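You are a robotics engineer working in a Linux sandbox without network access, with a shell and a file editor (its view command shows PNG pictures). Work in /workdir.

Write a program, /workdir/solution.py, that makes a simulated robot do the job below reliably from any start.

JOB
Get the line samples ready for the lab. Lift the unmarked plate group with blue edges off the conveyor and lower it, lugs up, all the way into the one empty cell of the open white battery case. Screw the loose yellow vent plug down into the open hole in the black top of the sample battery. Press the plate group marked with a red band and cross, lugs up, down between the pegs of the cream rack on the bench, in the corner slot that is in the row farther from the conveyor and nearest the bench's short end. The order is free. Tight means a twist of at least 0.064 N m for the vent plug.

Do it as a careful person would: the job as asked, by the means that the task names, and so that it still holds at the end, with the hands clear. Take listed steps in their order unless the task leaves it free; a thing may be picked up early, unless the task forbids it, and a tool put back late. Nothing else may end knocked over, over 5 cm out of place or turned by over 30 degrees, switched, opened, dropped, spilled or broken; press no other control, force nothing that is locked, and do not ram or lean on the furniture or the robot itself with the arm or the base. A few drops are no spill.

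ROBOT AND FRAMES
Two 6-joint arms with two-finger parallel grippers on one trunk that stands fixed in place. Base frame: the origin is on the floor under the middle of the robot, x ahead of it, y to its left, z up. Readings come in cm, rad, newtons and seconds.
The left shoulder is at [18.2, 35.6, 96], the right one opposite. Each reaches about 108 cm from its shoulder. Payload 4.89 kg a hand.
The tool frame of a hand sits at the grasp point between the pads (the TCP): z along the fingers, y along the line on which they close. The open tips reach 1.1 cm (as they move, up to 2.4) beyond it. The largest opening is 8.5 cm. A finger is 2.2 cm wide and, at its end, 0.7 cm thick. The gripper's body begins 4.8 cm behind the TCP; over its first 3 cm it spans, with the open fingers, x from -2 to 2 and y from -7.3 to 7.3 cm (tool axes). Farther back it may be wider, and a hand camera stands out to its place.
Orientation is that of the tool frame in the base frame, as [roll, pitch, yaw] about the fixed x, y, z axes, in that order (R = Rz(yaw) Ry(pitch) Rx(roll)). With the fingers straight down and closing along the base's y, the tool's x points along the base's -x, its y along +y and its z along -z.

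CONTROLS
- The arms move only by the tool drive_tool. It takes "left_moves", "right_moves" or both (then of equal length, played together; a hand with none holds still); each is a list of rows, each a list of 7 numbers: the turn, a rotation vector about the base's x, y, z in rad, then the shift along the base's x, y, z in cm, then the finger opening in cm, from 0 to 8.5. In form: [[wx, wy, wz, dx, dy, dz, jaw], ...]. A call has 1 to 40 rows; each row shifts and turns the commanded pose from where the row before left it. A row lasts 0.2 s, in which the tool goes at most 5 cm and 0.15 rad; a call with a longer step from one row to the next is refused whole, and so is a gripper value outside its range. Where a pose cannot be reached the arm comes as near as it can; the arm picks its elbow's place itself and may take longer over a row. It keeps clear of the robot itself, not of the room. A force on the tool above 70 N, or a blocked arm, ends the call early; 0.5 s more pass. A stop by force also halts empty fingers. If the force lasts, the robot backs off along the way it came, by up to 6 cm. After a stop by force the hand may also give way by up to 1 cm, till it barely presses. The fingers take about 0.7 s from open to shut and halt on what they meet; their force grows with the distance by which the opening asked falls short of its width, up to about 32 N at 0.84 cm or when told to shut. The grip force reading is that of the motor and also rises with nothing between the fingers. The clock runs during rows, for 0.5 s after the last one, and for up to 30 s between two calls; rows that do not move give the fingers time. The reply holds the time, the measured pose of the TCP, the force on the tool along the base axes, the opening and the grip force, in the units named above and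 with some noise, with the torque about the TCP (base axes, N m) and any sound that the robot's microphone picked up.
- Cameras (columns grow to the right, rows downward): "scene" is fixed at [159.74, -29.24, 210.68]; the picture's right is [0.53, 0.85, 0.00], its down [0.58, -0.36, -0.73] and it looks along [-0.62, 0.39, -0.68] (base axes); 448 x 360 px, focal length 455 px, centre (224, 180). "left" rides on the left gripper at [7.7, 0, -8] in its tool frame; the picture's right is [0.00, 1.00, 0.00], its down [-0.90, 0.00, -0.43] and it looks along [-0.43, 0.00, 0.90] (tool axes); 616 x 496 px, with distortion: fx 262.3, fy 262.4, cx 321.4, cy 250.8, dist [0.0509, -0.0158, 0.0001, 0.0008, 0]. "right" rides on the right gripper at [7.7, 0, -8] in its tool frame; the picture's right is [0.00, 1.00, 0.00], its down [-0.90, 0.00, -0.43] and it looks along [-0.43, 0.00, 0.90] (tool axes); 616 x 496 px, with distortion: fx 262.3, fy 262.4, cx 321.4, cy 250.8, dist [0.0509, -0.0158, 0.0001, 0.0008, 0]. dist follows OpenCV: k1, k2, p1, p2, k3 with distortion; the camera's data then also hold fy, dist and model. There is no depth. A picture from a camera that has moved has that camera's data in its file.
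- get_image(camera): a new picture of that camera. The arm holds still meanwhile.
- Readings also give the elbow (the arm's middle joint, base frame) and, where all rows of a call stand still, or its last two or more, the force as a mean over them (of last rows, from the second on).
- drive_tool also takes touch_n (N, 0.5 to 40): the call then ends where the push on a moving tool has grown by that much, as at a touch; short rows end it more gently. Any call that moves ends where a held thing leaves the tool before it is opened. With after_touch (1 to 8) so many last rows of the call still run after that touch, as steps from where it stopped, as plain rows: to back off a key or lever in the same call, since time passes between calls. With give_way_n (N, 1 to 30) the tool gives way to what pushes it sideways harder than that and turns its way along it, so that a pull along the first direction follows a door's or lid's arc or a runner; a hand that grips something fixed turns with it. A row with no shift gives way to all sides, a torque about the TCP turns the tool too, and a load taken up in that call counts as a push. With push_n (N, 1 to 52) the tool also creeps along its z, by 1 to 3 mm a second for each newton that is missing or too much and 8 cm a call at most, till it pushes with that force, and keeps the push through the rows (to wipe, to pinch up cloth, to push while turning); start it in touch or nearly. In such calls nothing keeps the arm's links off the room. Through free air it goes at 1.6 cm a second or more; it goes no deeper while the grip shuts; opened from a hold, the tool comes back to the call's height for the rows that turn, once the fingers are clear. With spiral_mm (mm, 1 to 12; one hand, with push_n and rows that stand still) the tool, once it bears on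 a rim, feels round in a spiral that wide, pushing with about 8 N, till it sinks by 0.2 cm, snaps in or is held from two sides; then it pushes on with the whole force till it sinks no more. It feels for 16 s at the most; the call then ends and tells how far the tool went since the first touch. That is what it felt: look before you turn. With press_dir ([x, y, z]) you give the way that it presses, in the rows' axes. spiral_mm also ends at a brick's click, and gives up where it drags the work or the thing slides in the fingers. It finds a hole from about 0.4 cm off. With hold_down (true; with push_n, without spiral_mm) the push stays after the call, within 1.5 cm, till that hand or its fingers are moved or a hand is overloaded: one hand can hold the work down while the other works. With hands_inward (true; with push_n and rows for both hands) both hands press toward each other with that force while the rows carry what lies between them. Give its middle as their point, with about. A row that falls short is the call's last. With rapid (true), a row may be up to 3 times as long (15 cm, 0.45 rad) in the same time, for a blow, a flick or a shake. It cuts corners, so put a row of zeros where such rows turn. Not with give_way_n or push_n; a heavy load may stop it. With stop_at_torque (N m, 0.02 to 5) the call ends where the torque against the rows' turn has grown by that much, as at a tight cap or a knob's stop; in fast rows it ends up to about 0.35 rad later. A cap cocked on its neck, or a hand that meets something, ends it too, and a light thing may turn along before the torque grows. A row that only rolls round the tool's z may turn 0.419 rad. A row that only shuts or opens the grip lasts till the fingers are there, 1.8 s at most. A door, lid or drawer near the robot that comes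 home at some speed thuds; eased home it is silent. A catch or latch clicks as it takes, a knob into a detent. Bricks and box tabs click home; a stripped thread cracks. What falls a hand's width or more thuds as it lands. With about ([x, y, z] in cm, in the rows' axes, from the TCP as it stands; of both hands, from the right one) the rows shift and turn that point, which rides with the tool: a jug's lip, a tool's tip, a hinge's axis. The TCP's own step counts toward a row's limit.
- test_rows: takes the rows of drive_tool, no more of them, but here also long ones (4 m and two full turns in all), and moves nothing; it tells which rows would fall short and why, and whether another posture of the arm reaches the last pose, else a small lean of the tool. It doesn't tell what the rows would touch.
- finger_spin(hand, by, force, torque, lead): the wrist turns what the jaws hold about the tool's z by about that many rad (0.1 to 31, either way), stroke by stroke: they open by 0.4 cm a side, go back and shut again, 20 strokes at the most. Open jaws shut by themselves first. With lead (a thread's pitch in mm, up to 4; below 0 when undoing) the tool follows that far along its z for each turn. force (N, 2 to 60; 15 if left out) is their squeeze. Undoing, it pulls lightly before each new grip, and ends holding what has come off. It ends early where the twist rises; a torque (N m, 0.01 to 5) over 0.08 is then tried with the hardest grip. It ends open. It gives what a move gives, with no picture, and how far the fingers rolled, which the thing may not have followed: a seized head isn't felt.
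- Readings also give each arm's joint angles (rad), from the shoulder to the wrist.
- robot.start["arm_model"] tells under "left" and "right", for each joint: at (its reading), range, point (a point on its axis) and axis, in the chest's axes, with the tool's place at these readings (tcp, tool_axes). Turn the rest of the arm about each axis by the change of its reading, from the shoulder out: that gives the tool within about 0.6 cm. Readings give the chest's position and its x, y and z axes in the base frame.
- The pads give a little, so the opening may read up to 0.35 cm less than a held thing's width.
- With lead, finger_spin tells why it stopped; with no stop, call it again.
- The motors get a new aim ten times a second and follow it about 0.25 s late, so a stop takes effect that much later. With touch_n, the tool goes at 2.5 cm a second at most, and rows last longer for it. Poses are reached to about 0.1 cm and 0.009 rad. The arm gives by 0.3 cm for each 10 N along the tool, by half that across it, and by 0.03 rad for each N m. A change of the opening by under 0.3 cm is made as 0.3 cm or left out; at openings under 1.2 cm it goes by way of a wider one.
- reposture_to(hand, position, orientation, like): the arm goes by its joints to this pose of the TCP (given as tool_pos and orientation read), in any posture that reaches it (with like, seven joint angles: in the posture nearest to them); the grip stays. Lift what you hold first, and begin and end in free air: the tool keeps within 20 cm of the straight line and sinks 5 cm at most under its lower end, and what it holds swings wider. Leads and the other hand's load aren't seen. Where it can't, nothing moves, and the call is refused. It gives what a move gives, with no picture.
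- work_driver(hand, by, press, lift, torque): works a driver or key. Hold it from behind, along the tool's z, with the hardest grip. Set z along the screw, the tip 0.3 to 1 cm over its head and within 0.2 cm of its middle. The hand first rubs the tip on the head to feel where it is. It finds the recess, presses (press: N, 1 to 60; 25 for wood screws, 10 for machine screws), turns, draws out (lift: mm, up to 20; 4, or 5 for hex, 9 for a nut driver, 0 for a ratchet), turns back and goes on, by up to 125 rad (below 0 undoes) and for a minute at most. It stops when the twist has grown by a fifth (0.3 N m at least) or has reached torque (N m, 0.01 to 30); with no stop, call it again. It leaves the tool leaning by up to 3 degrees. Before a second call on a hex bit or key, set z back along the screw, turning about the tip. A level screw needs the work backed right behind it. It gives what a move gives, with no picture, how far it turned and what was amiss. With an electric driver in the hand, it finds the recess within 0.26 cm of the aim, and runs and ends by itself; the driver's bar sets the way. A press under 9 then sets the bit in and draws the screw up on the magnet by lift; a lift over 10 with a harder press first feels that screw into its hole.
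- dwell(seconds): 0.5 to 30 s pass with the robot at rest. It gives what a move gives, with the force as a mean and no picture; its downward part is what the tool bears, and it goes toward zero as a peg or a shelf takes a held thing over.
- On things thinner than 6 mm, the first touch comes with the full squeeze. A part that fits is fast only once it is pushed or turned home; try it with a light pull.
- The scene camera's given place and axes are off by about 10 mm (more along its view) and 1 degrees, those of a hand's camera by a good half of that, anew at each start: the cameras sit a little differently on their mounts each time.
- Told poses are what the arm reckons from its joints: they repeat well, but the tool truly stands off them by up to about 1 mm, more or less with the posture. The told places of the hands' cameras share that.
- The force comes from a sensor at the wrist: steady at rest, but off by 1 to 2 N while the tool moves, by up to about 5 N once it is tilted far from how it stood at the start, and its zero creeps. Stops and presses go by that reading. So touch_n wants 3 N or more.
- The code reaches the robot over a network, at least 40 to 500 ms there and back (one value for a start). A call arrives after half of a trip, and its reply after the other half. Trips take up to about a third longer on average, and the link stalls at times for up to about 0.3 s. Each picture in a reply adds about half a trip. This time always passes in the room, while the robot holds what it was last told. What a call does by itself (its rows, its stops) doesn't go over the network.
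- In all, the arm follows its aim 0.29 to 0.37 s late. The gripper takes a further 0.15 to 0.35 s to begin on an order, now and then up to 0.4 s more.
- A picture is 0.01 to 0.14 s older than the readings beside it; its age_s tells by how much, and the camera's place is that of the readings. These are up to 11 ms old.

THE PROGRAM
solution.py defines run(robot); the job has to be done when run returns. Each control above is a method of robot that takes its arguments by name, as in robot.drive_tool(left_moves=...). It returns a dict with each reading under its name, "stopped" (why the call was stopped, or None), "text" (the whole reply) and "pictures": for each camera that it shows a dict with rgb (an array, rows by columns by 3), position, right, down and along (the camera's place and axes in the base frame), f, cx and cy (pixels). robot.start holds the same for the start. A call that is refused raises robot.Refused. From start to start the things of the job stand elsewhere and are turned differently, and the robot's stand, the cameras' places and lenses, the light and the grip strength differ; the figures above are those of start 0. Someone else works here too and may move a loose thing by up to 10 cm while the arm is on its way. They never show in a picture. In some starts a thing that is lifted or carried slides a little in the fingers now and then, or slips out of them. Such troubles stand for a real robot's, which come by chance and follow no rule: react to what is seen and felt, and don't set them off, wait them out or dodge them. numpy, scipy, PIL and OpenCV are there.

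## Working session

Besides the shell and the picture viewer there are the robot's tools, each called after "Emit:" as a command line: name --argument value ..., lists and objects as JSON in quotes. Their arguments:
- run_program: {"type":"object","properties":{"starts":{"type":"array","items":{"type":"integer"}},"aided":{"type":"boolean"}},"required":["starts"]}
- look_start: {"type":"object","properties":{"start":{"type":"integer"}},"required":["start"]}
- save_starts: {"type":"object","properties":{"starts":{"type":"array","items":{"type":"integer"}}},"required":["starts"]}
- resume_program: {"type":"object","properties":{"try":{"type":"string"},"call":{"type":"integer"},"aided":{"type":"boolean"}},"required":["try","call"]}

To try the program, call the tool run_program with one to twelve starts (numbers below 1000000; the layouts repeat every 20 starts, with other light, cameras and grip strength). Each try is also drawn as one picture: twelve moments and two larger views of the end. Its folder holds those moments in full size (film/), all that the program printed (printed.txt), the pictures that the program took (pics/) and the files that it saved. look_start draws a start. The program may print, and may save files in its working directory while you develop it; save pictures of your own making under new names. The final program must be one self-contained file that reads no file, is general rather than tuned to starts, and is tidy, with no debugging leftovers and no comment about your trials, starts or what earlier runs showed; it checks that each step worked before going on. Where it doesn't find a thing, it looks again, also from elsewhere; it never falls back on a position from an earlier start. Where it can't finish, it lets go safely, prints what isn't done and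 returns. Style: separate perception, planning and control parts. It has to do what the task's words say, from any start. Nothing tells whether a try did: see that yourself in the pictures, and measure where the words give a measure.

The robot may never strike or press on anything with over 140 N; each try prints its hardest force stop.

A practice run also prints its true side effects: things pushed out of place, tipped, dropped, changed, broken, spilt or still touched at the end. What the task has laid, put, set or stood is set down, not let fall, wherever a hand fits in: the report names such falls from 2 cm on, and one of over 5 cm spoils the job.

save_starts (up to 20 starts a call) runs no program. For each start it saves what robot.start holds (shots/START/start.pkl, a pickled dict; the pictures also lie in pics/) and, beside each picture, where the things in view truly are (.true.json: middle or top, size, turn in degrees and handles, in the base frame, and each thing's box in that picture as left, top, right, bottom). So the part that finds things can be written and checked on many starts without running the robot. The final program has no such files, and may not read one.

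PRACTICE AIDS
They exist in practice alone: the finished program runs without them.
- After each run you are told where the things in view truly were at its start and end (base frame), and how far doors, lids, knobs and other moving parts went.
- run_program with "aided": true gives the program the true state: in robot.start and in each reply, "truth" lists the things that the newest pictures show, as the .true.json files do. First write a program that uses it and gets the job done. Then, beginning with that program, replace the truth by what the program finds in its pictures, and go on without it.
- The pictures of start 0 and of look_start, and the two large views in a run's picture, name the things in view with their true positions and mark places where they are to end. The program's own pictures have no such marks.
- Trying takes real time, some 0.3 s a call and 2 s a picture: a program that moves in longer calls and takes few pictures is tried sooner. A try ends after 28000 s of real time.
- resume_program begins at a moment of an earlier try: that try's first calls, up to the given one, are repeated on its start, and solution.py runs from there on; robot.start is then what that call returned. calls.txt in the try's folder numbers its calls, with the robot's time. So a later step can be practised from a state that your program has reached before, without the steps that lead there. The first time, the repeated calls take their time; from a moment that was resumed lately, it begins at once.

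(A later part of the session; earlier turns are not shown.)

View /workdir/v/a.png

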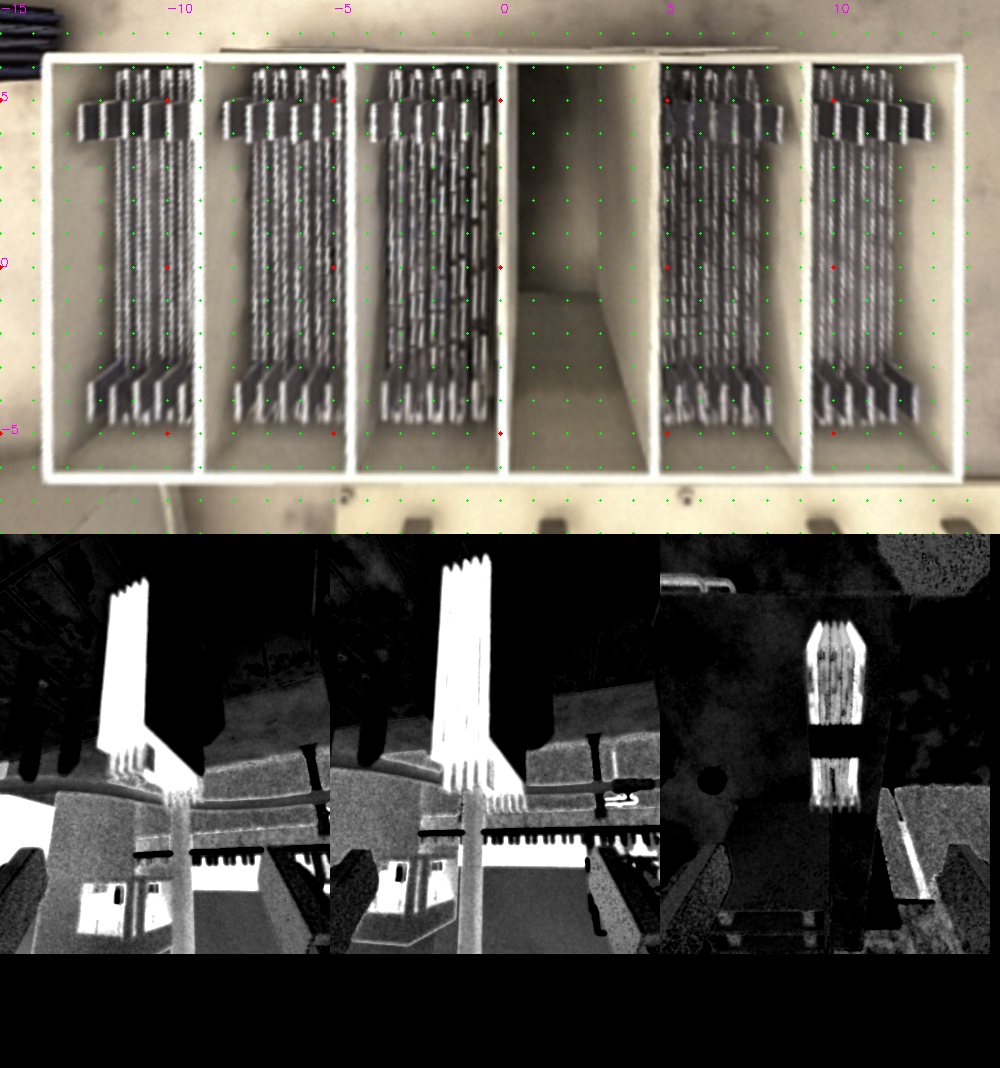

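```bash
cd /workdir; ls dev runs; cat dev/s1_geom.py dev/s2a_cam.py
```

```text
dev:
base.py
cal.py
col.py
data.py
dbg.py
e1.py
e10.py
e11.py
e12.py
e2.py
e3.py
e4.py
e5.py
e6.py
e7.py
e8.py
e9.py
ik.py
kin.py
lg.sh
mont.py
ortho.py
s1_geom.py
s2a_cam.py
s2b_fit.py
s2c_things.py
s3_plan.py
s4_ctrl.py
t1.py
t10.py
t11.py
t12.py
t2.py
t3.py
t4.py
t5.py
t6.py
t7.py
t8.py
t9.py

runs:
002_start0
003_start8
004_start16
005_start0
005_start1
006_start12
006_start15
006_start5
007_start16
008_start12
009_start12
010_start18
010_start32
011_start1
012_start8
013_start8
014_start8
015_start5
016_start5
017_start8
018_start7
018_start8
019_start0
019_start13
019_start15
019_start2
019_start3
019_start9
"""Gets the line samples ready for the lab.

The program has four parts: the sizes of the things and of the robot, perception, planning and control.
The job at the end of the file puts them together. Lengths are in cm, angles in degrees, forces in N.
"""
import itertools
from dataclasses import dataclass, replace
from functools import cached_property

import cv2
import numpy as np
from scipy.optimize import least_squares
from scipy.spatial.distance import cdist
from scipy.spatial.transform import Rotation

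# ======================================================================================================
# Sizes and small helpers
# ======================================================================================================

UP = np.array([0.0, 0.0, 1.0])
BENCH_Z, BELT_Z = 90.0, 92.0

GROUP = np.array([11.8, 3.8, 13.3])          # body of a plate group: length, thickness, height
LUG_X, LUG_WIDTH, LUG_HEIGHT = 4.35, 1.2, 1.8
GROUP_WEIGHT = 12.0
CASE = np.array([27.6, 13.7, 16.0])
CASE_FLOOR, CELLS, PITCH = 0.4, 6, 4.53      # the vent holes have the pitch of the cells
BATTERY = np.array([28.4, 13.7, 17.4])
PLUG_RADIUS, PLUG_HEIGHT = 1.35, 1.6
RACK, RACK_PLATE = np.array([36.4, 31.2, 5.6]), 0.8


class Trouble(Exception):
    """A step did not work out; the message says what was seen or felt."""


def direction(heading):
    a = np.radians(heading)
    return np.array([np.cos(a), np.sin(a), 0.0])


def bearing(vector):
    return float(np.degrees(np.arctan2(vector[1], vector[0])))


def wrap(angle, period=360.0):
    return (angle + period / 2) % period - period / 2


def turn(heading):
    return Rotation.from_euler('z', heading, degrees=True).as_matrix()


def at_height(point, z):
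    return np.array([point[0], point[1], z], float)


def sind(angle):
    return np.sin(np.radians(angle))


def cosd(angle):
    return np.cos(np.radians(angle))


@dataclass
class Pose:
    """A tool pose whose fingers close level: they lean from straight down by `tilt` toward `heading`."""
    point: np.ndarray
    heading: float
    tilt: float

    @property
    def axes(self):
        return Rotation.from_euler('ZY', [self.heading, 180 - self.tilt], degrees=True).as_matrix()

    def shifted(self, shift):
        return replace(self, point=self.point + shift)

    def drawn_back(self, distance):
        return self.shifted(-distance * self.axes[:, 2])

    def turned_about(self, centre, angle):
        return Pose(centre + turn(angle) @ (self.point - centre), self.heading + angle, self.tilt)


@dataclass
class Box:
    """An upright box: the middle of its foot, the heading of its first side, its size and its corners' radius."""
    foot: np.ndarray
    heading: float
    size: np.ndarray
    rounding: float = 0.0

    @property
    def top(self):
        return self.foot + self.size[2] * UP

    def point(self, x, y=0.0, z=0.0):
        return self.foot + turn(self.heading) @ [x, y, z]

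    def distance(self, points):
        d = np.abs((points - self.foot) @ turn(self.heading) - [0, 0, self.size[2] / 2]) - np.asarray(self.size) / 2
        flat = d[..., :2] + self.rounding
        flat = np.linalg.norm(np.maximum(flat, 0), axis=-1) + np.minimum(flat.max(axis=-1), 0) - self.rounding
        return np.hypot(np.maximum(flat, 0), np.maximum(d[..., 2], 0)) + np.minimum(np.maximum(flat, d[..., 2]), 0)


# ======================================================================================================
# Perception: pictures and camera mounts
# ======================================================================================================

class View:
    """One picture of a hand camera, with the camera's place corrected by the measured mount."""

    def __init__(self, picture, gap):
        self.rgb = np.ascontiguousarray(picture['rgb'], np.uint8)
        self.told_place = np.array(picture['position'], float)
        self.told_axes = Rotation.from_matrix(
            np.array([picture['right'], picture['down'], picture['along']]).T).as_matrix()
        self.lens = np.array([[picture['f'], 0, picture['cx'] - 0.5],
                              [0, picture.get('fy', picture['f']), picture['cy'] - 0.5], [0, 0, 1]])
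        self.distortion = np.array(picture.get('dist', np.zeros(5)), float)
        self.free = free_of_fingers(self.rgb.shape[:2], gap)
        self.layers = {}
        self.mount(np.zeros(6))

    def mount(self, error):
        self.axes = self.told_axes @ Rotation.from_rotvec(error[:3]).as_matrix()
        self.place = self.told_place + self.told_axes @ error[3:]

    def normalised(self, pixels):
        flat = cv2.undistortPoints(np.asarray(pixels, float).reshape(-1, 1, 2), self.lens, self.distortion)
        return np.c_[flat.reshape(-1, 2), np.ones(len(flat))]

    def on_level(self, pixels, z):
        rays = self.normalised(pixels) @ self.axes.T
        return self.place + rays * ((z - self.place[2]) / np.minimum(rays[:, 2], -1e-3))[:, None]

    def project(self, points):
        """Pixels of points; what lies behind or far beside the camera comes out far off the picture."""
        q = (points - self.place) @ self.axes
        x = q[..., :2] / np.maximum(q[..., 2:], 0.4 * np.linalg.norm(q[..., :2], axis=-1, keepdims=True) + 1e-6)
        k1, k2, p1, p2, k3 = self.distortion
        a, b = x[..., :1], x[..., 1:]
        r2 = np.minimum(a * a + b * b, 2.6)
        x = x * (1 + r2 * (k1 + r2 * (k2 + r2 * k3))) + np.concatenate(
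            [2 * p1 * a * b + p2 * (r2 + 2 * a * a), p1 * (r2 + 2 * b * b) + 2 * p2 * a * b], -1)
        return x * np.diag(self.lens)[:2] + self.lens[:2, 2]

    def sees(self, pixels):
        return sample(self.free, pixels) > 254

    def layer(self, name):
        """The picture reduced to one quality, such as its lightness or how yellow it is."""
        if name not in self.layers:
            self.layers[name] = LAYERS[name](*cv2.split(self.balanced)).astype(np.float32)
        return self.layers[name]

    @cached_property
    def balanced(self):
        """Colours from 0 to about 1, with the light surfaces made grey."""
        rgb = cv2.GaussianBlur(self.rgb.astype(np.float32), (0, 0), 0.7)
        pixels = rgb[self.free > 0][::7]
        high, low = pixels.max(1), pixels.min(1)
        plain = pixels[(low > 0.6 * high) & (high < 248) & (high > 70)]
        white = np.median(plain / plain.mean(1, keepdims=True), 0) if len(plain) > 200 else np.ones(3)
        return (rgb / white / np.clip(np.percentile(high, 90), 140, 240)).astype(np.float32)

    @cached_property
    def features(self):
        grey = cv2.createCLAHE(2.0, (4, 4)).apply(cv2.cvtColor(self.rgb, cv2.COLOR_RGB2GRAY))
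        finder = cv2.SIFT_create(1500, contrastThreshold=0.015, enable_precise_upscale=True)
        points, marks = finder.detectAndCompute(grey, cv2.erode(self.free, np.ones((15, 15), np.uint8)))
        if len(points) < 2:
            return np.zeros((0, 3)), np.zeros(0), np.zeros((0, 128))
        return (self.normalised([p.pt for p in points]), np.array([p.size for p in points]),
                np.sqrt(marks / marks.sum(1, keepdims=True)))


def relief(image, operation, width):
    return cv2.morphologyEx(image, operation, cv2.getStructuringElement(cv2.MORPH_ELLIPSE, (width, width)))


LAYERS = {
    'light': lambda r, g, b: (r + g + b) / 3,
    'dark': lambda r, g, b: 1 - (r + g + b) / 3,
    'black': lambda r, g, b: np.clip((0.55 - np.maximum(np.maximum(r, g), b)) / 0.15, 0, 1),
    'light lines': lambda r, g, b: np.clip(relief((r + g + b) / 3, cv2.MORPH_TOPHAT, 9) / 0.15, 0, 1),
    'dark spots': lambda r, g, b: np.clip(relief((r + g + b) / 3, cv2.MORPH_BLACKHAT, 25) / 0.25, 0, 1),
    'yellow': lambda r, g, b: np.clip(2.5 * (np.minimum(r, 1.15 * g) - b - 2 * np.maximum(0.75 * r - g, 0)) / (r + 0.1) - 0.4, 0, 1),
    'red': lambda r, g, b: np.clip(2.5 * (r - np.maximum(g, b) - np.maximum(g - b, 0)) / (r + 0.1) - 0.2, 0, 1),
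    'violet': lambda r, g, b: np.clip(5 * (b - g - 2 * np.maximum(g - r - 0.03 * b, 0)) / (b + 0.15), 0, 1),
}


def sample(image, pixels):
    """Values of an image at pixels of any array shape; zero outside it."""
    flat = np.asarray(pixels, np.float32).reshape(-1, 2)
    rows = np.resize(flat, (len(flat) // 1024 + 1, 1024, 2)) if len(flat) else np.zeros((1, 1, 2), np.float32)
    return cv2.remap(image, rows, None, cv2.INTER_LINEAR).reshape(-1)[:len(flat)].reshape(np.shape(pixels)[:-1])


def free_of_fingers(shape, gap):
    """Mask of the part of a hand camera's picture that the fingers do not cover."""
    mask = np.full(shape, 255, np.uint8)
    share = np.clip(gap / 8.5, 0, 1)
    shut = np.array([(-4, 276), (38, 276), (62, 342), (125, 360), (330, 492), (330, 500), (-4, 500)])
    wide = np.array([(84, 292), (130, 292), (176, 352), (240, 376), (330, 392), (330, 500), (104, 500)])
    outline = shut + share * (wide - shut)
    for side in (-1, 1):
        cv2.fillPoly(mask, [np.round(outline * [side, 1] + [320, 0]).astype(np.int32)], 0)
    mask[425:] = 0
    mask[[0, 1]] = mask[:, [0, 1, -2, -1]] = 0
    return cv2.erode(mask, np.ones((13, 13), np.uint8))


def off_epipolar(a, b, in_a, in_b):
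    """How far, in pixels, pairs of image points are from showing one point in space."""
    base = b.place - a.place
    line_a = np.cross(in_b @ b.axes.T, base) @ a.axes
    line_b = np.cross(base, in_a @ a.axes.T) @ b.axes
    norm = np.sqrt((line_a[:, :2] ** 2).sum(1) + (line_b[:, :2] ** 2).sum(1) + 1e-9)
    return (line_b * in_b).sum(1) / norm * a.lens[0, 0]


def matches(a, b):
    (rays_a, size_a, marks_a), (rays_b, size_b, marks_b) = a.features, b.features
    if not len(rays_a) or not len(rays_b) or np.linalg.norm(a.place - b.place) < 3:
        return None
    likeness = marks_a @ marks_b.T
    i, j = np.arange(len(rays_a)), likeness.argmax(1)
    best, mutual = likeness[i, j], likeness.argmax(0)[j] == i
    likeness[i, j] = 0
    good = mutual & (1 - best < 0.64 * (1 - likeness.max(1)))
    good &= np.abs(off_epipolar(a, b, rays_a[i], rays_b[j])) < 15
    i, j = i[good], j[good]
    return a, b, rays_a[i], rays_b[j], 1 / np.hypot(1, (size_a[i] + size_b[j]) / 12)


class Camera:
    """A hand camera. It learns how it sits on its mount from features that several of its pictures share."""
    SPREAD = np.array([0.01, 0.01, 0.01, 0.5, 0.5, 0.5])

    def __init__(self):
        self.views, self.pairs, self.error = [], [], np.zeros(6)

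    def add(self, view):
        self.pairs += [pair for pair in (matches(other, view) for other in self.views) if pair and len(pair[2]) > 5]
        self.views.append(view)

    def calibrate(self):
        def misfit(error):
            for view in self.views:
                view.mount(error)
            return np.concatenate([off_epipolar(*pair[:4]) * pair[4] for pair in self.pairs] + [0.3 * error / self.SPREAD])

        for tolerance in (3.0, 1.0, 0.3):
            self.error = least_squares(misfit, self.error, loss='cauchy', f_scale=tolerance, x_scale=self.SPREAD).x
        misfit(self.error)

    def level_below(self, highest):
        """The height that most of the shared features have, within a table's range below `highest`."""
        heights = []
        for a, b, in_a, in_b, _ in self.pairs:
            ray_a, ray_b = in_a @ a.axes.T, in_b @ b.axes.T
            normal = np.cross(ray_a, ray_b)
            reach = (np.cross(b.place - a.place, ray_b) * normal).sum(1) / (normal ** 2).sum(1)
            sure = (np.abs(off_epipolar(a, b, in_a, in_b)) < 0.8) & (np.linalg.norm(normal, axis=1) > 0.25)
            heights += list((a.place[2] + reach * ray_a[:, 2])[sure])
        heights = np.array([z for z in heights if highest - 30 < z < highest])
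        if len(heights) < 20:
            return None
        level = heights[(np.abs(heights[:, None] - heights) < 0.3).sum(1).argmax()]
        return float(np.median(heights[np.abs(heights - level) < 0.4]))
```

```bash
cd /workdir; cat dev/s2b_fit.py dev/s2c_things.py
```

```text
# ======================================================================================================
# Perception: finding things from above, and fitting their edges
# ======================================================================================================

class Ground:
    """A patch of the room seen from above, onto which the pictures are laid at a given height."""
    CELL = 0.25

    def __init__(self, views, low=(15, -80), high=(135, 90)):
        self.views, self.low = views, np.array(low, float)
        self.grid = np.stack(np.meshgrid(*(np.arange(a, b, self.CELL) for a, b in zip(low, high))), -1)

    def evidence(self, layer, *levels):
        """How well the pictures agree that a quality is there; what few pictures see counts for less."""
        total, count = np.zeros((2, *self.grid.shape[:2]), np.float32)
        for view, z in itertools.product(self.views, levels):
            points = np.dstack([self.grid, np.full(self.grid.shape[:2], z)])
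            pixels = view.project(points)
            seen = view.sees(pixels) & (np.linalg.norm(points - view.place, axis=-1) < 75)
            total += seen * np.sqrt(sample(view.layer(layer), pixels).clip(0))
            count += seen
        return (total / (count + 0.3 * len(levels))) ** 2

    def stencil(self, patches, heading, radius):
        """Patches (x, y, length, width, weight) as a kernel; each weight is spread over its patch."""
        n = int(radius / self.CELL) + 1
        local = np.stack(np.meshgrid(*[np.arange(-n, n + 1) * self.CELL] * 2), -1) @ turn(heading)[:2, :2]
        kernel = np.zeros(local.shape[:2], np.float32)
        for x, y, length, width, weight in patches:
            inside = np.clip((np.array([length, width]) / 2 - np.abs(local - [x, y])) / self.CELL + 0.5, 0, 1).prod(-1)
            kernel += weight * inside / inside.sum()
        return kernel

    def search(self, clues, headings, count=3, apart=3.0):
        """The best places (score, point, heading) for clues, which are pairs of an evidence map and patches."""
        radius = max(np.hypot(abs(x) + a / 2, abs(y) + b / 2) for _, patches in clues for x, y, a, b, _ in patches)
        best, angle = np.full((2, *self.grid.shape[:2]), -9.0)
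        for heading in headings:
            score = sum(cv2.filter2D(image, -1, self.stencil(patches, heading, radius), borderType=cv2.BORDER_CONSTANT)
                        for image, patches in clues)
            angle[score > best] = heading
            best = np.maximum(best, score)
        places = []
        for _ in range(count):
            peak = np.unravel_index(best.argmax(), best.shape)
            places.append((float(best[peak]), self.grid[peak], float(angle[peak])))
            best[np.linalg.norm(self.grid - self.grid[peak], axis=-1) < apart] = -9.0
        return places


@dataclass
class Edges:
    """Sample points on edges of a thing, in its own frame, that show as a step or a line in one layer."""
    layer: str
    points: np.ndarray
    tangents: np.ndarray
    inward: np.ndarray      # toward the side where the layer is high
    faces: np.ndarray       # the normals of both faces at an outline; twice the same one for a painted edge
    line_width: float = 0.0


def edges(layer, segments, spacing=0.5, line_width=0.0):
    """Edges from segments (start, end, inward, first face, second face)."""
    rows = []
    for a, b, *rest in (np.array(segment, float) for segment in segments):
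        count = max(1, int(np.linalg.norm(b - a) / spacing))
        rows += [[a + (b - a) * (k + 0.5) / count, (b - a) / np.linalg.norm(b - a), *rest] for k in range(count)]
    rows = np.array(rows)
    return Edges(layer, rows[:, 0], rows[:, 1], rows[:, 2], rows[:, 3:], line_width)


def box_outline(low, high, keep=lambda first, second: True):
    """The twelve edges of a box, or those whose two faces `keep` accepts."""
    corners, unit, segments = np.array([low, high], float), np.eye(3), []
    for run, first, second in itertools.product(range(3), (0, 1), (0, 1)):
        i, j = (run + 1) % 3, (run + 2) % 3
        a, b = corners.copy()
        a[i] = b[i] = corners[first, i]
        a[j] = b[j] = corners[second, j]
        faces = (2 * first - 1) * unit[i], (2 * second - 1) * unit[j]
        if keep(*faces):
            segments.append((a, b, -faces[0] - faces[1], *faces))
    return segments


def painted(corners, normal):
    """The edges of a convex patch on a face."""
    corners = np.array(corners, float)
    return [(a, b, corners.mean(0) - (a + b) / 2, normal, normal) for a, b in zip(corners, np.roll(corners, -1, 0))]


def rectangle(length, width, z):
    return [(x * length / 2, y * width / 2, z) for x, y in ((-1, -1), (1, -1), (1, 1), (-1, 1))]


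def cylinder_outline(x, y, radius, height, foot=0.0):
    segments = []
    for angle, (z, cap) in itertools.product(range(0, 360, 15), ((foot, -UP), (foot + height, UP))):
        out, across = direction(angle), 0.1 * direction(angle + 90)
        middle = np.array([x, y, z]) + radius * out
        segments.append((middle - across, middle + across, -out - cap, out, cap))
    return segments


@dataclass
class Fit:
    point: np.ndarray
    axes: np.ndarray
    score: float            # near 1 where the edges that should show do so, near 0 where none does
    samples: int

    def box(self, size):
        return Box(self.point, bearing(self.axes[:, 0]), size)


def nudged(point, axes, step):
    """A pose after a step (x, y, z, and turns about x, y, z in degrees) in its own frame."""
    return point + axes @ step[:3], axes @ Rotation.from_rotvec(step[3:], degrees=True).as_matrix()


PROFILE = np.linspace(-1, 1, 81)


def probe(view, part, point, axes, spans, screens):
    """Edge strength across each visible sample, and how far along that profile a step of the pose moves it."""
    world = point + part.points @ axes.T
    toward = view.place - world
    distance = np.linalg.norm(toward, axis=1)
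    facing = np.einsum('nkj,nj->nk', part.faces @ axes.T, toward) / distance[:, None]
    flat = (part.faces[:, 0] == part.faces[:, 1]).all(1)
    pixels = view.project(world)
    shown = np.where(flat, facing[:, 0] > 0.25, facing[:, 0] * facing[:, 1] < 0) & view.sees(pixels) & (distance < 70)
    for screen in screens:
        sight = world[:, None] + toward[:, None] * np.linspace(0.04, 0.9, 16)[:, None]
        shown &= screen.distance(sight.reshape(-1, 3)).reshape(len(world), -1).min(1) > 0
    if not shown.any():
        return None
    local, world, pixels, scale = part.points[shown], world[shown], pixels[shown], view.lens[0, 0] / distance[shown]
    run = view.project(world + 0.05 * part.tangents[shown] @ axes.T) - pixels
    run /= np.linalg.norm(run, axis=1, keepdims=True) + 1e-9
    across = run[:, ::-1] * [1, -1]
    across *= np.sign(((view.project(world + 0.05 * part.inward[shown] @ axes.T) - pixels) * across).sum(1))[:, None]
    moves = np.zeros((len(world), 6))
    for k in np.flatnonzero(spans):
        moved, turned = nudged(point, axes, 0.01 * np.eye(6)[k])
        moves[:, k] = ((view.project(moved + local @ turned.T) - pixels) * across).sum(1) / 0.01
    extent = np.maximum(np.abs(moves) @ spans, 4.0)
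    blur = np.maximum(np.maximum(extent / 14, 1.0), 0.04 * scale)

    def values(offset):
        centres = pixels[:, None] + (PROFILE * extent[:, None] + offset[:, None])[..., None] * across[:, None]
        spread = (0.12 * scale).clip(1.0, 4.0)[:, None, None] * run[:, None]
        return sum(sample(view.layer(part.layer), centres + k * spread) for k in (-1, 0, 1)) / 3

    if part.line_width:
        half = np.maximum(part.line_width * scale, 1.5 * blur)
        strength = values(0 * half) - (values(half) + values(-half)) / 2
    else:
        strength = (values(blur) - values(-blur) + values(0.5 * blur) - values(-0.5 * blur)) / 1.5
    strength = strength.clip(0) * view.sees(pixels[:, None] + (PROFILE * extent[:, None])[..., None] * across[:, None])
    strength /= strength.max(1, keepdims=True) + 0.04
    return strength, moves / extent[:, None], np.sqrt(scale / 10).clip(0.5, 1.3)


def fit_edges(views, model, point, axes, spans, screens=(), finest=0.04):
    """Moves a model, by up to about `spans`, to where its edges agree best with the pictures."""
    spans = np.array(spans, float)
    free = np.flatnonzero(spans)
    ticks = np.linspace(-1, 1, 9 if len(free) < 4 else 7)
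    steps = np.zeros((len(ticks) ** len(free), 6))
    steps[:, free] = list(itertools.product(ticks, repeat=len(free)))
    while True:
        found = [p for p in (probe(view, part, point, axes, spans, screens) for view in views for part in model) if p]
        if not found:
            return Fit(point, axes, 0.0, 0)
        strength, moves, weight = (np.concatenate(column) for column in zip(*found))
        index = ((moves * spans).astype(np.float32) @ steps.T.astype(np.float32) * 40 + 40.5).astype(np.intp)
        scores = weight @ np.take_along_axis(strength, index, 1) / weight.sum() - 0.002 * (steps ** 2).sum(1)
        point, axes = nudged(point, axes, steps[scores.argmax()] * spans)
        if spans[:3].max() < 4 * finest:
            return Fit(point, axes, float(scores.max()), len(weight))
        spans = spans * 0.5


# ======================================================================================================
# Perception: the things of the job
# ======================================================================================================

CELL_X = (np.arange(CELLS) - (CELLS - 1) / 2) * PITCH
VENT_Y = 2.27
SLOTS = [(x, y) for x in (-10.25, 10.25) for y in (-11.25, -3.75, 3.75, 11.25)]
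PEGS = [(x + a, y + b, 1.4, 0.6) for x, y in SLOTS for a in (-3.5, 3.5) for b in (-2.45, 2.45)] + [
    (x + a, y, 0.6, 2.2) for x, y in SLOTS for a in (-6.5, 6.5)]


def upright(first, second):
    return first[2] == second[2] == 0


SEPARATORS = box_outline((-5.85, -1.55, 0), (5.85, 1.55, GROUP[2]), lambda a, b: a[0] or b[0] or a[2] + b[2] > 0)
PLATES = box_outline((-5.35, -1.72, 0), (5.35, 1.72, 12.3), lambda a, b: (a[1] or b[1]) and a[2] + b[2] <= 0)
CROSSES = [((-4 * s, 1.75 * y, 2.2), (4 * s, 1.75 * y, 10.2), UP, (0, y, 0), (0, y, 0)) for s in (-1, 1) for y in (-1, 1)]
BLUE_GROUP_MODEL = [edges('violet', SEPARATORS, 0.4)]
RED_GROUP_MODEL = [edges('violet', SEPARATORS, 0.8), edges('dark', PLATES, 0.8), edges('red', CROSSES, 1.0, 0.9),
                   edges('red', painted(rectangle(2.5, 3.5, GROUP[2] + 0.05), UP), 0.2)]
RIM = painted(rectangle(CASE[0] - 0.3, CASE[1] - 0.3, CASE[2]), UP) + [
    ((x, -6.5, CASE[2]), (x, 6.5, CASE[2]), (1, 0, 0), UP, UP) for x in CELL_X[1:] - PITCH / 2]
CASE_MODEL = [edges('light', RIM, 0.6, 0.3)]
RACK_MODEL = [edges('dark', [side for x, y, a, b in PEGS for side in box_outline(
    (x - a / 2, y - b / 2, RACK_PLATE + 0.2), (x + a / 2, y + b / 2, RACK_PLATE + 3.6), upright)], 1.6)]
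PLUG_MODEL = [edges('yellow', cylinder_outline(0, 0, PLUG_RADIUS, PLUG_HEIGHT))]


def battery_model(vents):
    return [edges('dark', box_outline((-14, -6.7, BATTERY[2] - 1.8), (14, 6.7, BATTERY[2]), lambda a, b: a[2] + b[2] > 0), 1.0),
            edges('yellow', [s for x in vents for s in cylinder_outline(x, VENT_Y, PLUG_RADIUS, PLUG_HEIGHT, BATTERY[2])])]


def best_fit(views, model, places, z, spans, screens=()):
    fits = [fit_edges(views, model, at_height(point, z), turn(heading), spans, screens) for _, point, heading in places]
    return max(fits, key=lambda fit: fit.score * min(1.0, fit.samples / 40))


def search_red_group(ground, level):
    band = [(0, 0, 2.3, 3.2, 1.0), (-3, 0, 2, 3, -0.5), (3, 0, 2, 3, -0.5)]
    body = [(-3, 0, 3, 3, 0.5), (3, 0, 3, 3, 0.5), (0, -3.2, 10, 1.5, -0.5), (0, 3.2, 10, 1.5, -0.5)]
    top = level + GROUP[2]
    return ground.search([(ground.evidence('red', top), band), (ground.evidence('violet', top), body)], range(0, 180, 10))


def search_blue_group(ground, level):
    body = [(0, 0, 11.5, 3, 1.0), (0, -3.2, 11, 2, -0.4), (0, 3.2, 11, 2, -0.4), (-8, 0, 3, 3, -0.2), (8, 0, 3, 3, -0.2)]
    top = level + GROUP[2]
    return ground.search([(ground.evidence('violet', top - 0.3), body), (ground.evidence('red', top), [(0, 0, 3, 3, -2.0)])],
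                         range(0, 180, 10), count=4)


def search_case(ground, level):
    lines = [(x, 0, 0.5, 13, 0.1) for x in np.r_[CELL_X - PITCH / 2, CELL_X[-1] + PITCH / 2]]
    lines += [(0, y, 27, 0.5, 0.2) for y in (-6.7, 6.7)] + [(0, y, 27, 0.6, -0.2) for y in (-7.5, -5.9, 5.9, 7.5)]
    lines += [(x, 0, 0.6, 13, -0.15) for x in (-14.4, 14.4)]
    return ground.search([(ground.evidence('light lines', level + CASE[2]), lines)], range(0, 180, 3))


def search_rack(ground, level):
    pegs = [(x, y, a + 0.3, b + 0.3, 1 / len(PEGS)) for x, y, a, b in PEGS] + [(0, 0, *RACK[:2], -1.0)]
    return ground.search([(ground.evidence('dark spots', level + 1.5, level + 3), pegs)], range(0, 180, 3))


def search_plug(ground, level):
    disc = [(0, 0, 2, 2, 1.0)] + [(x, y, 1.5, 1.5, -0.25) for x, y in ((3, 0), (-3, 0), (0, 3), (0, -3))]
    return ground.search([(ground.evidence('yellow', level + PLUG_HEIGHT / 2), disc)], [0])


def search_battery(ground, level):
    row = [(x, VENT_Y, 2, 2, 0.2) for x in CELL_X]
    lid = [(0, -2.5, 19, 5, 0.4), (0, 5.2, 26, 2, 0.2), (-13, 0, 1.6, 5, 0.2), (13, 0, 1.6, 5, 0.2),
           (0, 8.5, 26, 2, -0.2), (0, -8.5, 26, 2, -0.2), (-16, 0, 3, 12, -0.2), (16, 0, 3, 12, -0.2)]
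    top = level + BATTERY[2]
    return ground.search([(ground.evidence('yellow', top + 1.0), row), (ground.evidence('black', top), lid)], range(0, 360, 4))
```

```bash
cd /workdir; cat dev/s3_plan.py dev/s4_ctrl.py dev/dbg.py
```

```text
# ======================================================================================================
# Planning: reach and clearance
# ======================================================================================================

ARM_BASE = np.array([6.0, -42.0, 96.0])      # of the right arm; the left arm is its mirror image
UPPER_ARM, FOREARM, WRIST_OFFSET, WRIST_LINK, TOOL_LENGTH = 42.5, 39.2, 13.4, 10.0, 24.2
JOINT_LOW = np.array([-2.967, -1.658, 0.035, -1.152, -2.967, -3.054])
JOINT_HIGH = np.array([2.967, 1.955, 2.862, 4.765, 2.967, 3.054])
CAMERA_PLACE, CAMERA_LOOK = np.array([7.7, 0.0, -8.0]), np.array([-0.43, 0.0, 0.903])


def tip_reach(gap):
    """How far the finger tips reach beyond the TCP at this opening."""
    return np.sqrt(5.75 ** 2 - (gap / 2 - 0.55) ** 2) - 3.3


def hand_spheres(gap, tips=True):
    """The hand as rows (x, y, z, radius) in the tool frame."""
    e, y = tip_reach(gap), gap / 2
    side = [(x, y + 0.7, e - 3.0, 0.7) for x in (-0.5, 0.5)] + [(x, y + 1.2, e - 4.3, 0.8) for x in (-1.2, 1.2)]
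    side += [(0, y + 2.1, e - 4.7, 1.3), (0, 4.2 + y / 2, -4.8, 1.0), (0, 5.9 + y / 8, -7.2, 1.1), (0, 2.5, -8.5, 2.3)]
    if tips:
        side += [(x, y + out, e - back, out) for x in (-0.7, 0.7) for out, back in ((0.45, 0.45), (0.6, 1.6))]
    middle = [(0, 0, -7.0, 2.2), (0, 0, -12.5, 4.3), (0, 0, -16.0, 4.2), (0, 0, -20.0, 4.3), (0, 0, -24.2, 4.3),
              (0, 0, -28.0, 4.3), (8.3, 0, -9.8, 2.1), (5.5, 0, -11.3, 1.0)]
    return np.array(side + [(x, -y, z, r) for x, y, z, r in side] + middle)


@dataclass
class Posture:
    slack: np.ndarray       # how much farther the arm could stretch; below zero where it cannot take the pose
    roll: np.ndarray        # the last joint, in rad
    links: np.ndarray       # the arm as spheres, one set for each pose


def posture(hand, points, axes):
    """Solves the arm, elbow up, for many tool poses at once."""
    mirror = np.array([1.0, -1.0 if hand == 'left' else 1.0, 1.0])
    axes = axes * mirror[:, None] * mirror
    wrist = points * mirror - ARM_BASE - TOOL_LENGTH * axes[:, :, 2]
    pan = np.arctan2(wrist[:, 1], wrist[:, 0]) - np.arcsin(
        WRIST_OFFSET / np.maximum(np.hypot(wrist[:, 0], wrist[:, 1]), WRIST_OFFSET))
    plane = Rotation.from_rotvec(pan[:, None] * UP).as_matrix()
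    out, side = plane[:, :, 0], plane[:, :, 1]
    q = plane.transpose(0, 2, 1) @ axes
    swing = np.arctan2(-q[:, 0, 2], -q[:, 2, 2])
    r = (wrist * out).sum(1) - WRIST_LINK * np.cos(swing)
    z = wrist[:, 2] + WRIST_LINK * np.sin(swing)
    span = np.hypot(r, z)
    bend = np.arccos(np.clip((span ** 2 - UPPER_ARM ** 2 - FOREARM ** 2) / (2 * UPPER_ARM * FOREARM), -1, 1))
    lift = np.arctan2(r, z) - np.arctan2(FOREARM * np.sin(bend), UPPER_ARM + FOREARM * np.cos(bend))
    roll = np.arctan2(q[:, 1, 0], q[:, 1, 1])
    joints = np.stack([pan, lift, np.maximum(bend, 0.1), lift + bend - swing, np.arccos(q[:, 1, 2]), roll], 1)
    usable = ((joints > JOINT_LOW + 0.05) & (joints < JOINT_HIGH - 0.05)).all(1) & (np.abs(q[:, 1, 2]) < 0.95)
    elbow = UPPER_ARM * (np.sin(lift)[:, None] * out + np.cos(lift)[:, None] * UP)
    end = r[:, None] * out + z[:, None] * UP
    links = []
    for a, b, radius, count in ((13.8 * side, elbow + 13.8 * side, 5.2, 10), (elbow + 2 * side, elbow + 15 * side, 5.7, 4),
                                (elbow + 0.7 * side, end + 0.7 * side, 4.0, 12), (end - 3 * side, end + 13 * side, 4.2, 6),
                                (1.38 * (end + WRIST_OFFSET * side) - 0.38 * wrist, wrist, 4.2, 6)):
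        centres = (a[:, None] + np.linspace(0, 1, count)[:, None] * (b - a)[:, None] + ARM_BASE) * mirror
        links.append(np.concatenate([centres, np.full((len(a), count, 1), radius)], 2))
    return Posture(np.where(usable, UPPER_ARM + FOREARM - span, -99.0), roll, np.concatenate(links, 1))


def stacked(poses):
    angles = [[pose.heading, 180 - pose.tilt] for pose in poses]
    return np.array([pose.point for pose in poses]), Rotation.from_euler('ZY', angles, degrees=True).as_matrix()


def body(hand, poses, spheres):
    """Slack of the arm, and the spheres of arm and hand, at each of the poses."""
    points, axes = stacked(poses)
    arm = posture(hand, points, axes)
    placed = np.repeat(spheres[None], len(poses), 0)
    placed[:, :, :3] = points[:, None] + spheres[:, :3] @ axes.transpose(0, 2, 1)
    return arm, np.concatenate([arm.links, placed], 1)


def assess(hand, poses, spheres, obstacles):
    """The least slack of the arm and the least clearance from the obstacles along a path."""
    arm, parts = body(hand, poses, spheres)
    slack = arm.slack.min() if np.all(np.abs(np.diff(arm.roll)) < 2.0) else -99.0
    parts = parts.reshape(-1, 4)
    return slack, min([(box.distance(parts[:, :3]) - parts[:, 3]).min() for box in obstacles], default=99.0)


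def between(start, goal, step=2.0, angle=6.0):
    """Poses along a straight move, without its start."""
    count = int(max(1, np.ceil(np.linalg.norm(goal.point - start.point) / step),
                    np.ceil(np.hypot(goal.heading - start.heading, goal.tilt - start.tilt) / angle)))
    return [Pose(start.point + t * (goal.point - start.point), start.heading + t * (goal.heading - start.heading),
                 start.tilt + t * (goal.tilt - start.tilt)) for t in np.arange(1, count + 1) / count]


def along(waypoints, step=2.0, angle=6.0):
    return [pose for a, b in zip(waypoints, waypoints[1:]) for pose in between(a, b, step, angle)]


def arm_base(hand):
    return ARM_BASE * [1, -1 if hand == 'left' else 1, 1]


def unwound(hand, pose):
    """The same pose, with its heading counted so that the wrist need not turn through its stop."""
    ahead = bearing(pose.point - arm_base(hand))
    return replace(pose, heading=ahead + wrap(pose.heading - ahead))


@dataclass
class Spheres:
    """An obstacle made of rows (x, y, z, radius)."""
    rows: np.ndarray

    def distance(self, points):
        return (cdist(points, self.rows[:, :3]) - self.rows[:, 3]).min(1)


def route(hand, start, goal, spheres, obstacles, margin=2.5):
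    """Waypoints to the goal: straight if that is free, else by way of higher and nearer places."""
    needed = min(margin, assess(hand, [start, goal], spheres, obstacles)[1] - 0.15)

    def raised(pose, height, inward):
        point = pose.point - inward * direction(bearing(pose.point - arm_base(hand)))
        return replace(pose, point=at_height(point, max(height, pose.point[2])))

    options = [[]]
    for height, inward in itertools.product((116, 122, 127, 132), (0, 6, 14, 25)):
        up, over = raised(start, height, inward), raised(goal, height, inward)
        options += [[up], [over], [up, over], [raised(start, height, 0), over], [up, raised(goal, height, 0)]]

    def length(vias):
        return np.linalg.norm(np.diff([pose.point for pose in [start, *vias, goal]], axis=0), axis=1).sum()

    for vias in sorted(options, key=length):
        slack, clearance = assess(hand, along([start, *vias, goal]), spheres, obstacles)
        if slack > 0.1 and clearance >= needed:
            return [*vias, goal]
    raise Trouble(f'no free way for the {hand} hand')


def viewpoint(hand, target, heading, distance, obstacles, tilt=0):
    """A pose near the one asked for from which the hand's camera sees the target beyond the fingers."""
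    ray = np.array([-sind(13), 0.0, cosd(13)])
    options = itertools.product(range(0, 65, 5), (0, 15, -15, 30, -30, 50, -50, 75, -75), (0, 4, 8, 14, 22))
    for lean, swing, back in sorted(options, key=lambda o: o[0] + 0.7 * abs(o[1]) + 2 * o[2]):
        pose = Pose(target, heading + swing, tilt + lean)
        pose = unwound(hand, pose.shifted(-pose.axes @ (CAMERA_PLACE + (distance + back) * ray)))
        slack, clearance = assess(hand, [pose], hand_spheres(8.5), obstacles)
        if slack > 2 and clearance > 3.5:
            return pose
    raise Trouble(f'the {hand} hand finds no place to look from')


# ======================================================================================================
# Control
# ======================================================================================================

class Arm:
    """One arm. It keeps track of the commanded pose, since the robot takes steps and not places."""

    def __init__(self, robot, hand, readings):
        self.robot, self.hand, self.readings = robot, hand, readings
        self.jaw = 8.5
        self.aim, self.aim_axes = self.pose(0.0), self.axes

    def reading(self, name):
        return np.array(self.readings[f'{self.hand}_{name}'], float)

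    @property
    def axes(self):
        return Rotation.from_euler('xyz', self.reading('orientation')).as_matrix()

    @property
    def gap(self):
        return float(self.reading('finger_gap'))

    @property
    def force(self):
        return self.reading('contact_force')

    def pose(self, near_heading=None):
        """The measured pose."""
        axes, near = self.axes, self.aim.heading if near_heading is None else near_heading
        heading = near + wrap(bearing(axes[:, 1]) - 90 - near)
        tilt = np.degrees(np.arctan2(axes[:, 2] @ direction(heading), -axes[2, 2]))
        return Pose(self.reading('tool_pos'), heading, float(tilt))

    def call(self, control, **arguments):
        self.readings.update(getattr(self.robot, control)(**arguments))
        trace(self, control, arguments)

    def take_measured_aim(self):
        self.aim, self.aim_axes = self.pose(), self.axes

    def follow(self, waypoints, step=4.5, angle=8.0, **options):
        """Drives through the waypoints; returns why it stopped on the way, or None."""
        path = along([self.aim] + list(waypoints), step, angle)
        for first in range(0, len(path), 40):
            part = path[first:first + 40]
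            points, axes = stacked(part)
            points = np.vstack([self.aim.point, points])
            turns = Rotation.from_matrix(axes @ np.vstack([self.aim_axes[None], axes[:-1]]).transpose(0, 2, 1))
            rows = np.c_[turns.as_rotvec(), np.diff(points, axis=0), np.full(len(part), self.jaw)]
            self.call('drive_tool', **{f'{self.hand}_moves': rows.tolist()}, **options)
            stopped = self.readings['stopped']
            if stopped and 'measured one' in stopped:
                self.take_measured_aim()
            else:
                here = self.pose()
                self.aim = part[-1] if not stopped else min(
                    along([self.aim] + part, 0.03, 0.3),
                    key=lambda p: np.linalg.norm(p.point - here.point) + 0.1 * abs(p.heading - here.heading))
                self.aim_axes = self.aim.axes
            if stopped:
                return stopped
        return None

    def grip(self, jaw):
        self.jaw = jaw
        self.call('drive_tool', **{f'{self.hand}_moves': [[0, 0, 0, 0, 0, 0, jaw]] * 3})
        return self.gap


import pickle,builtins,time
np.set_printoptions(precision=2,suppress=True,linewidth=200)
_log=open("log.txt","w")
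def log(*a,**k): builtins.print(*a,**k,file=_log,flush=True)
def trace(a,control,arguments):
    t=a.readings; h=a.hand; P=a.pose()
    o={k:v for k,v in arguments.items() if not k.endswith('moves') and k!='hand'}
    log('%.0f'%t['clock'],h[0],control[:5] if control!='drive_tool' else '',P.point,'%.0f/%.0f'%(P.heading,P.tilt),'F',t[h+'_contact_force'],'T',t[h+'_ft_torque'],'g',t[h+'_finger_gap'],t[h+'_gripper_force'],o or '',t['stopped'] or '',*[l for l in t['text'].split('\n') if not l.startswith(('left','right','clock','chest','stopped'))])
def find(truth,name): return [t for t in truth if t['name']==name]
```

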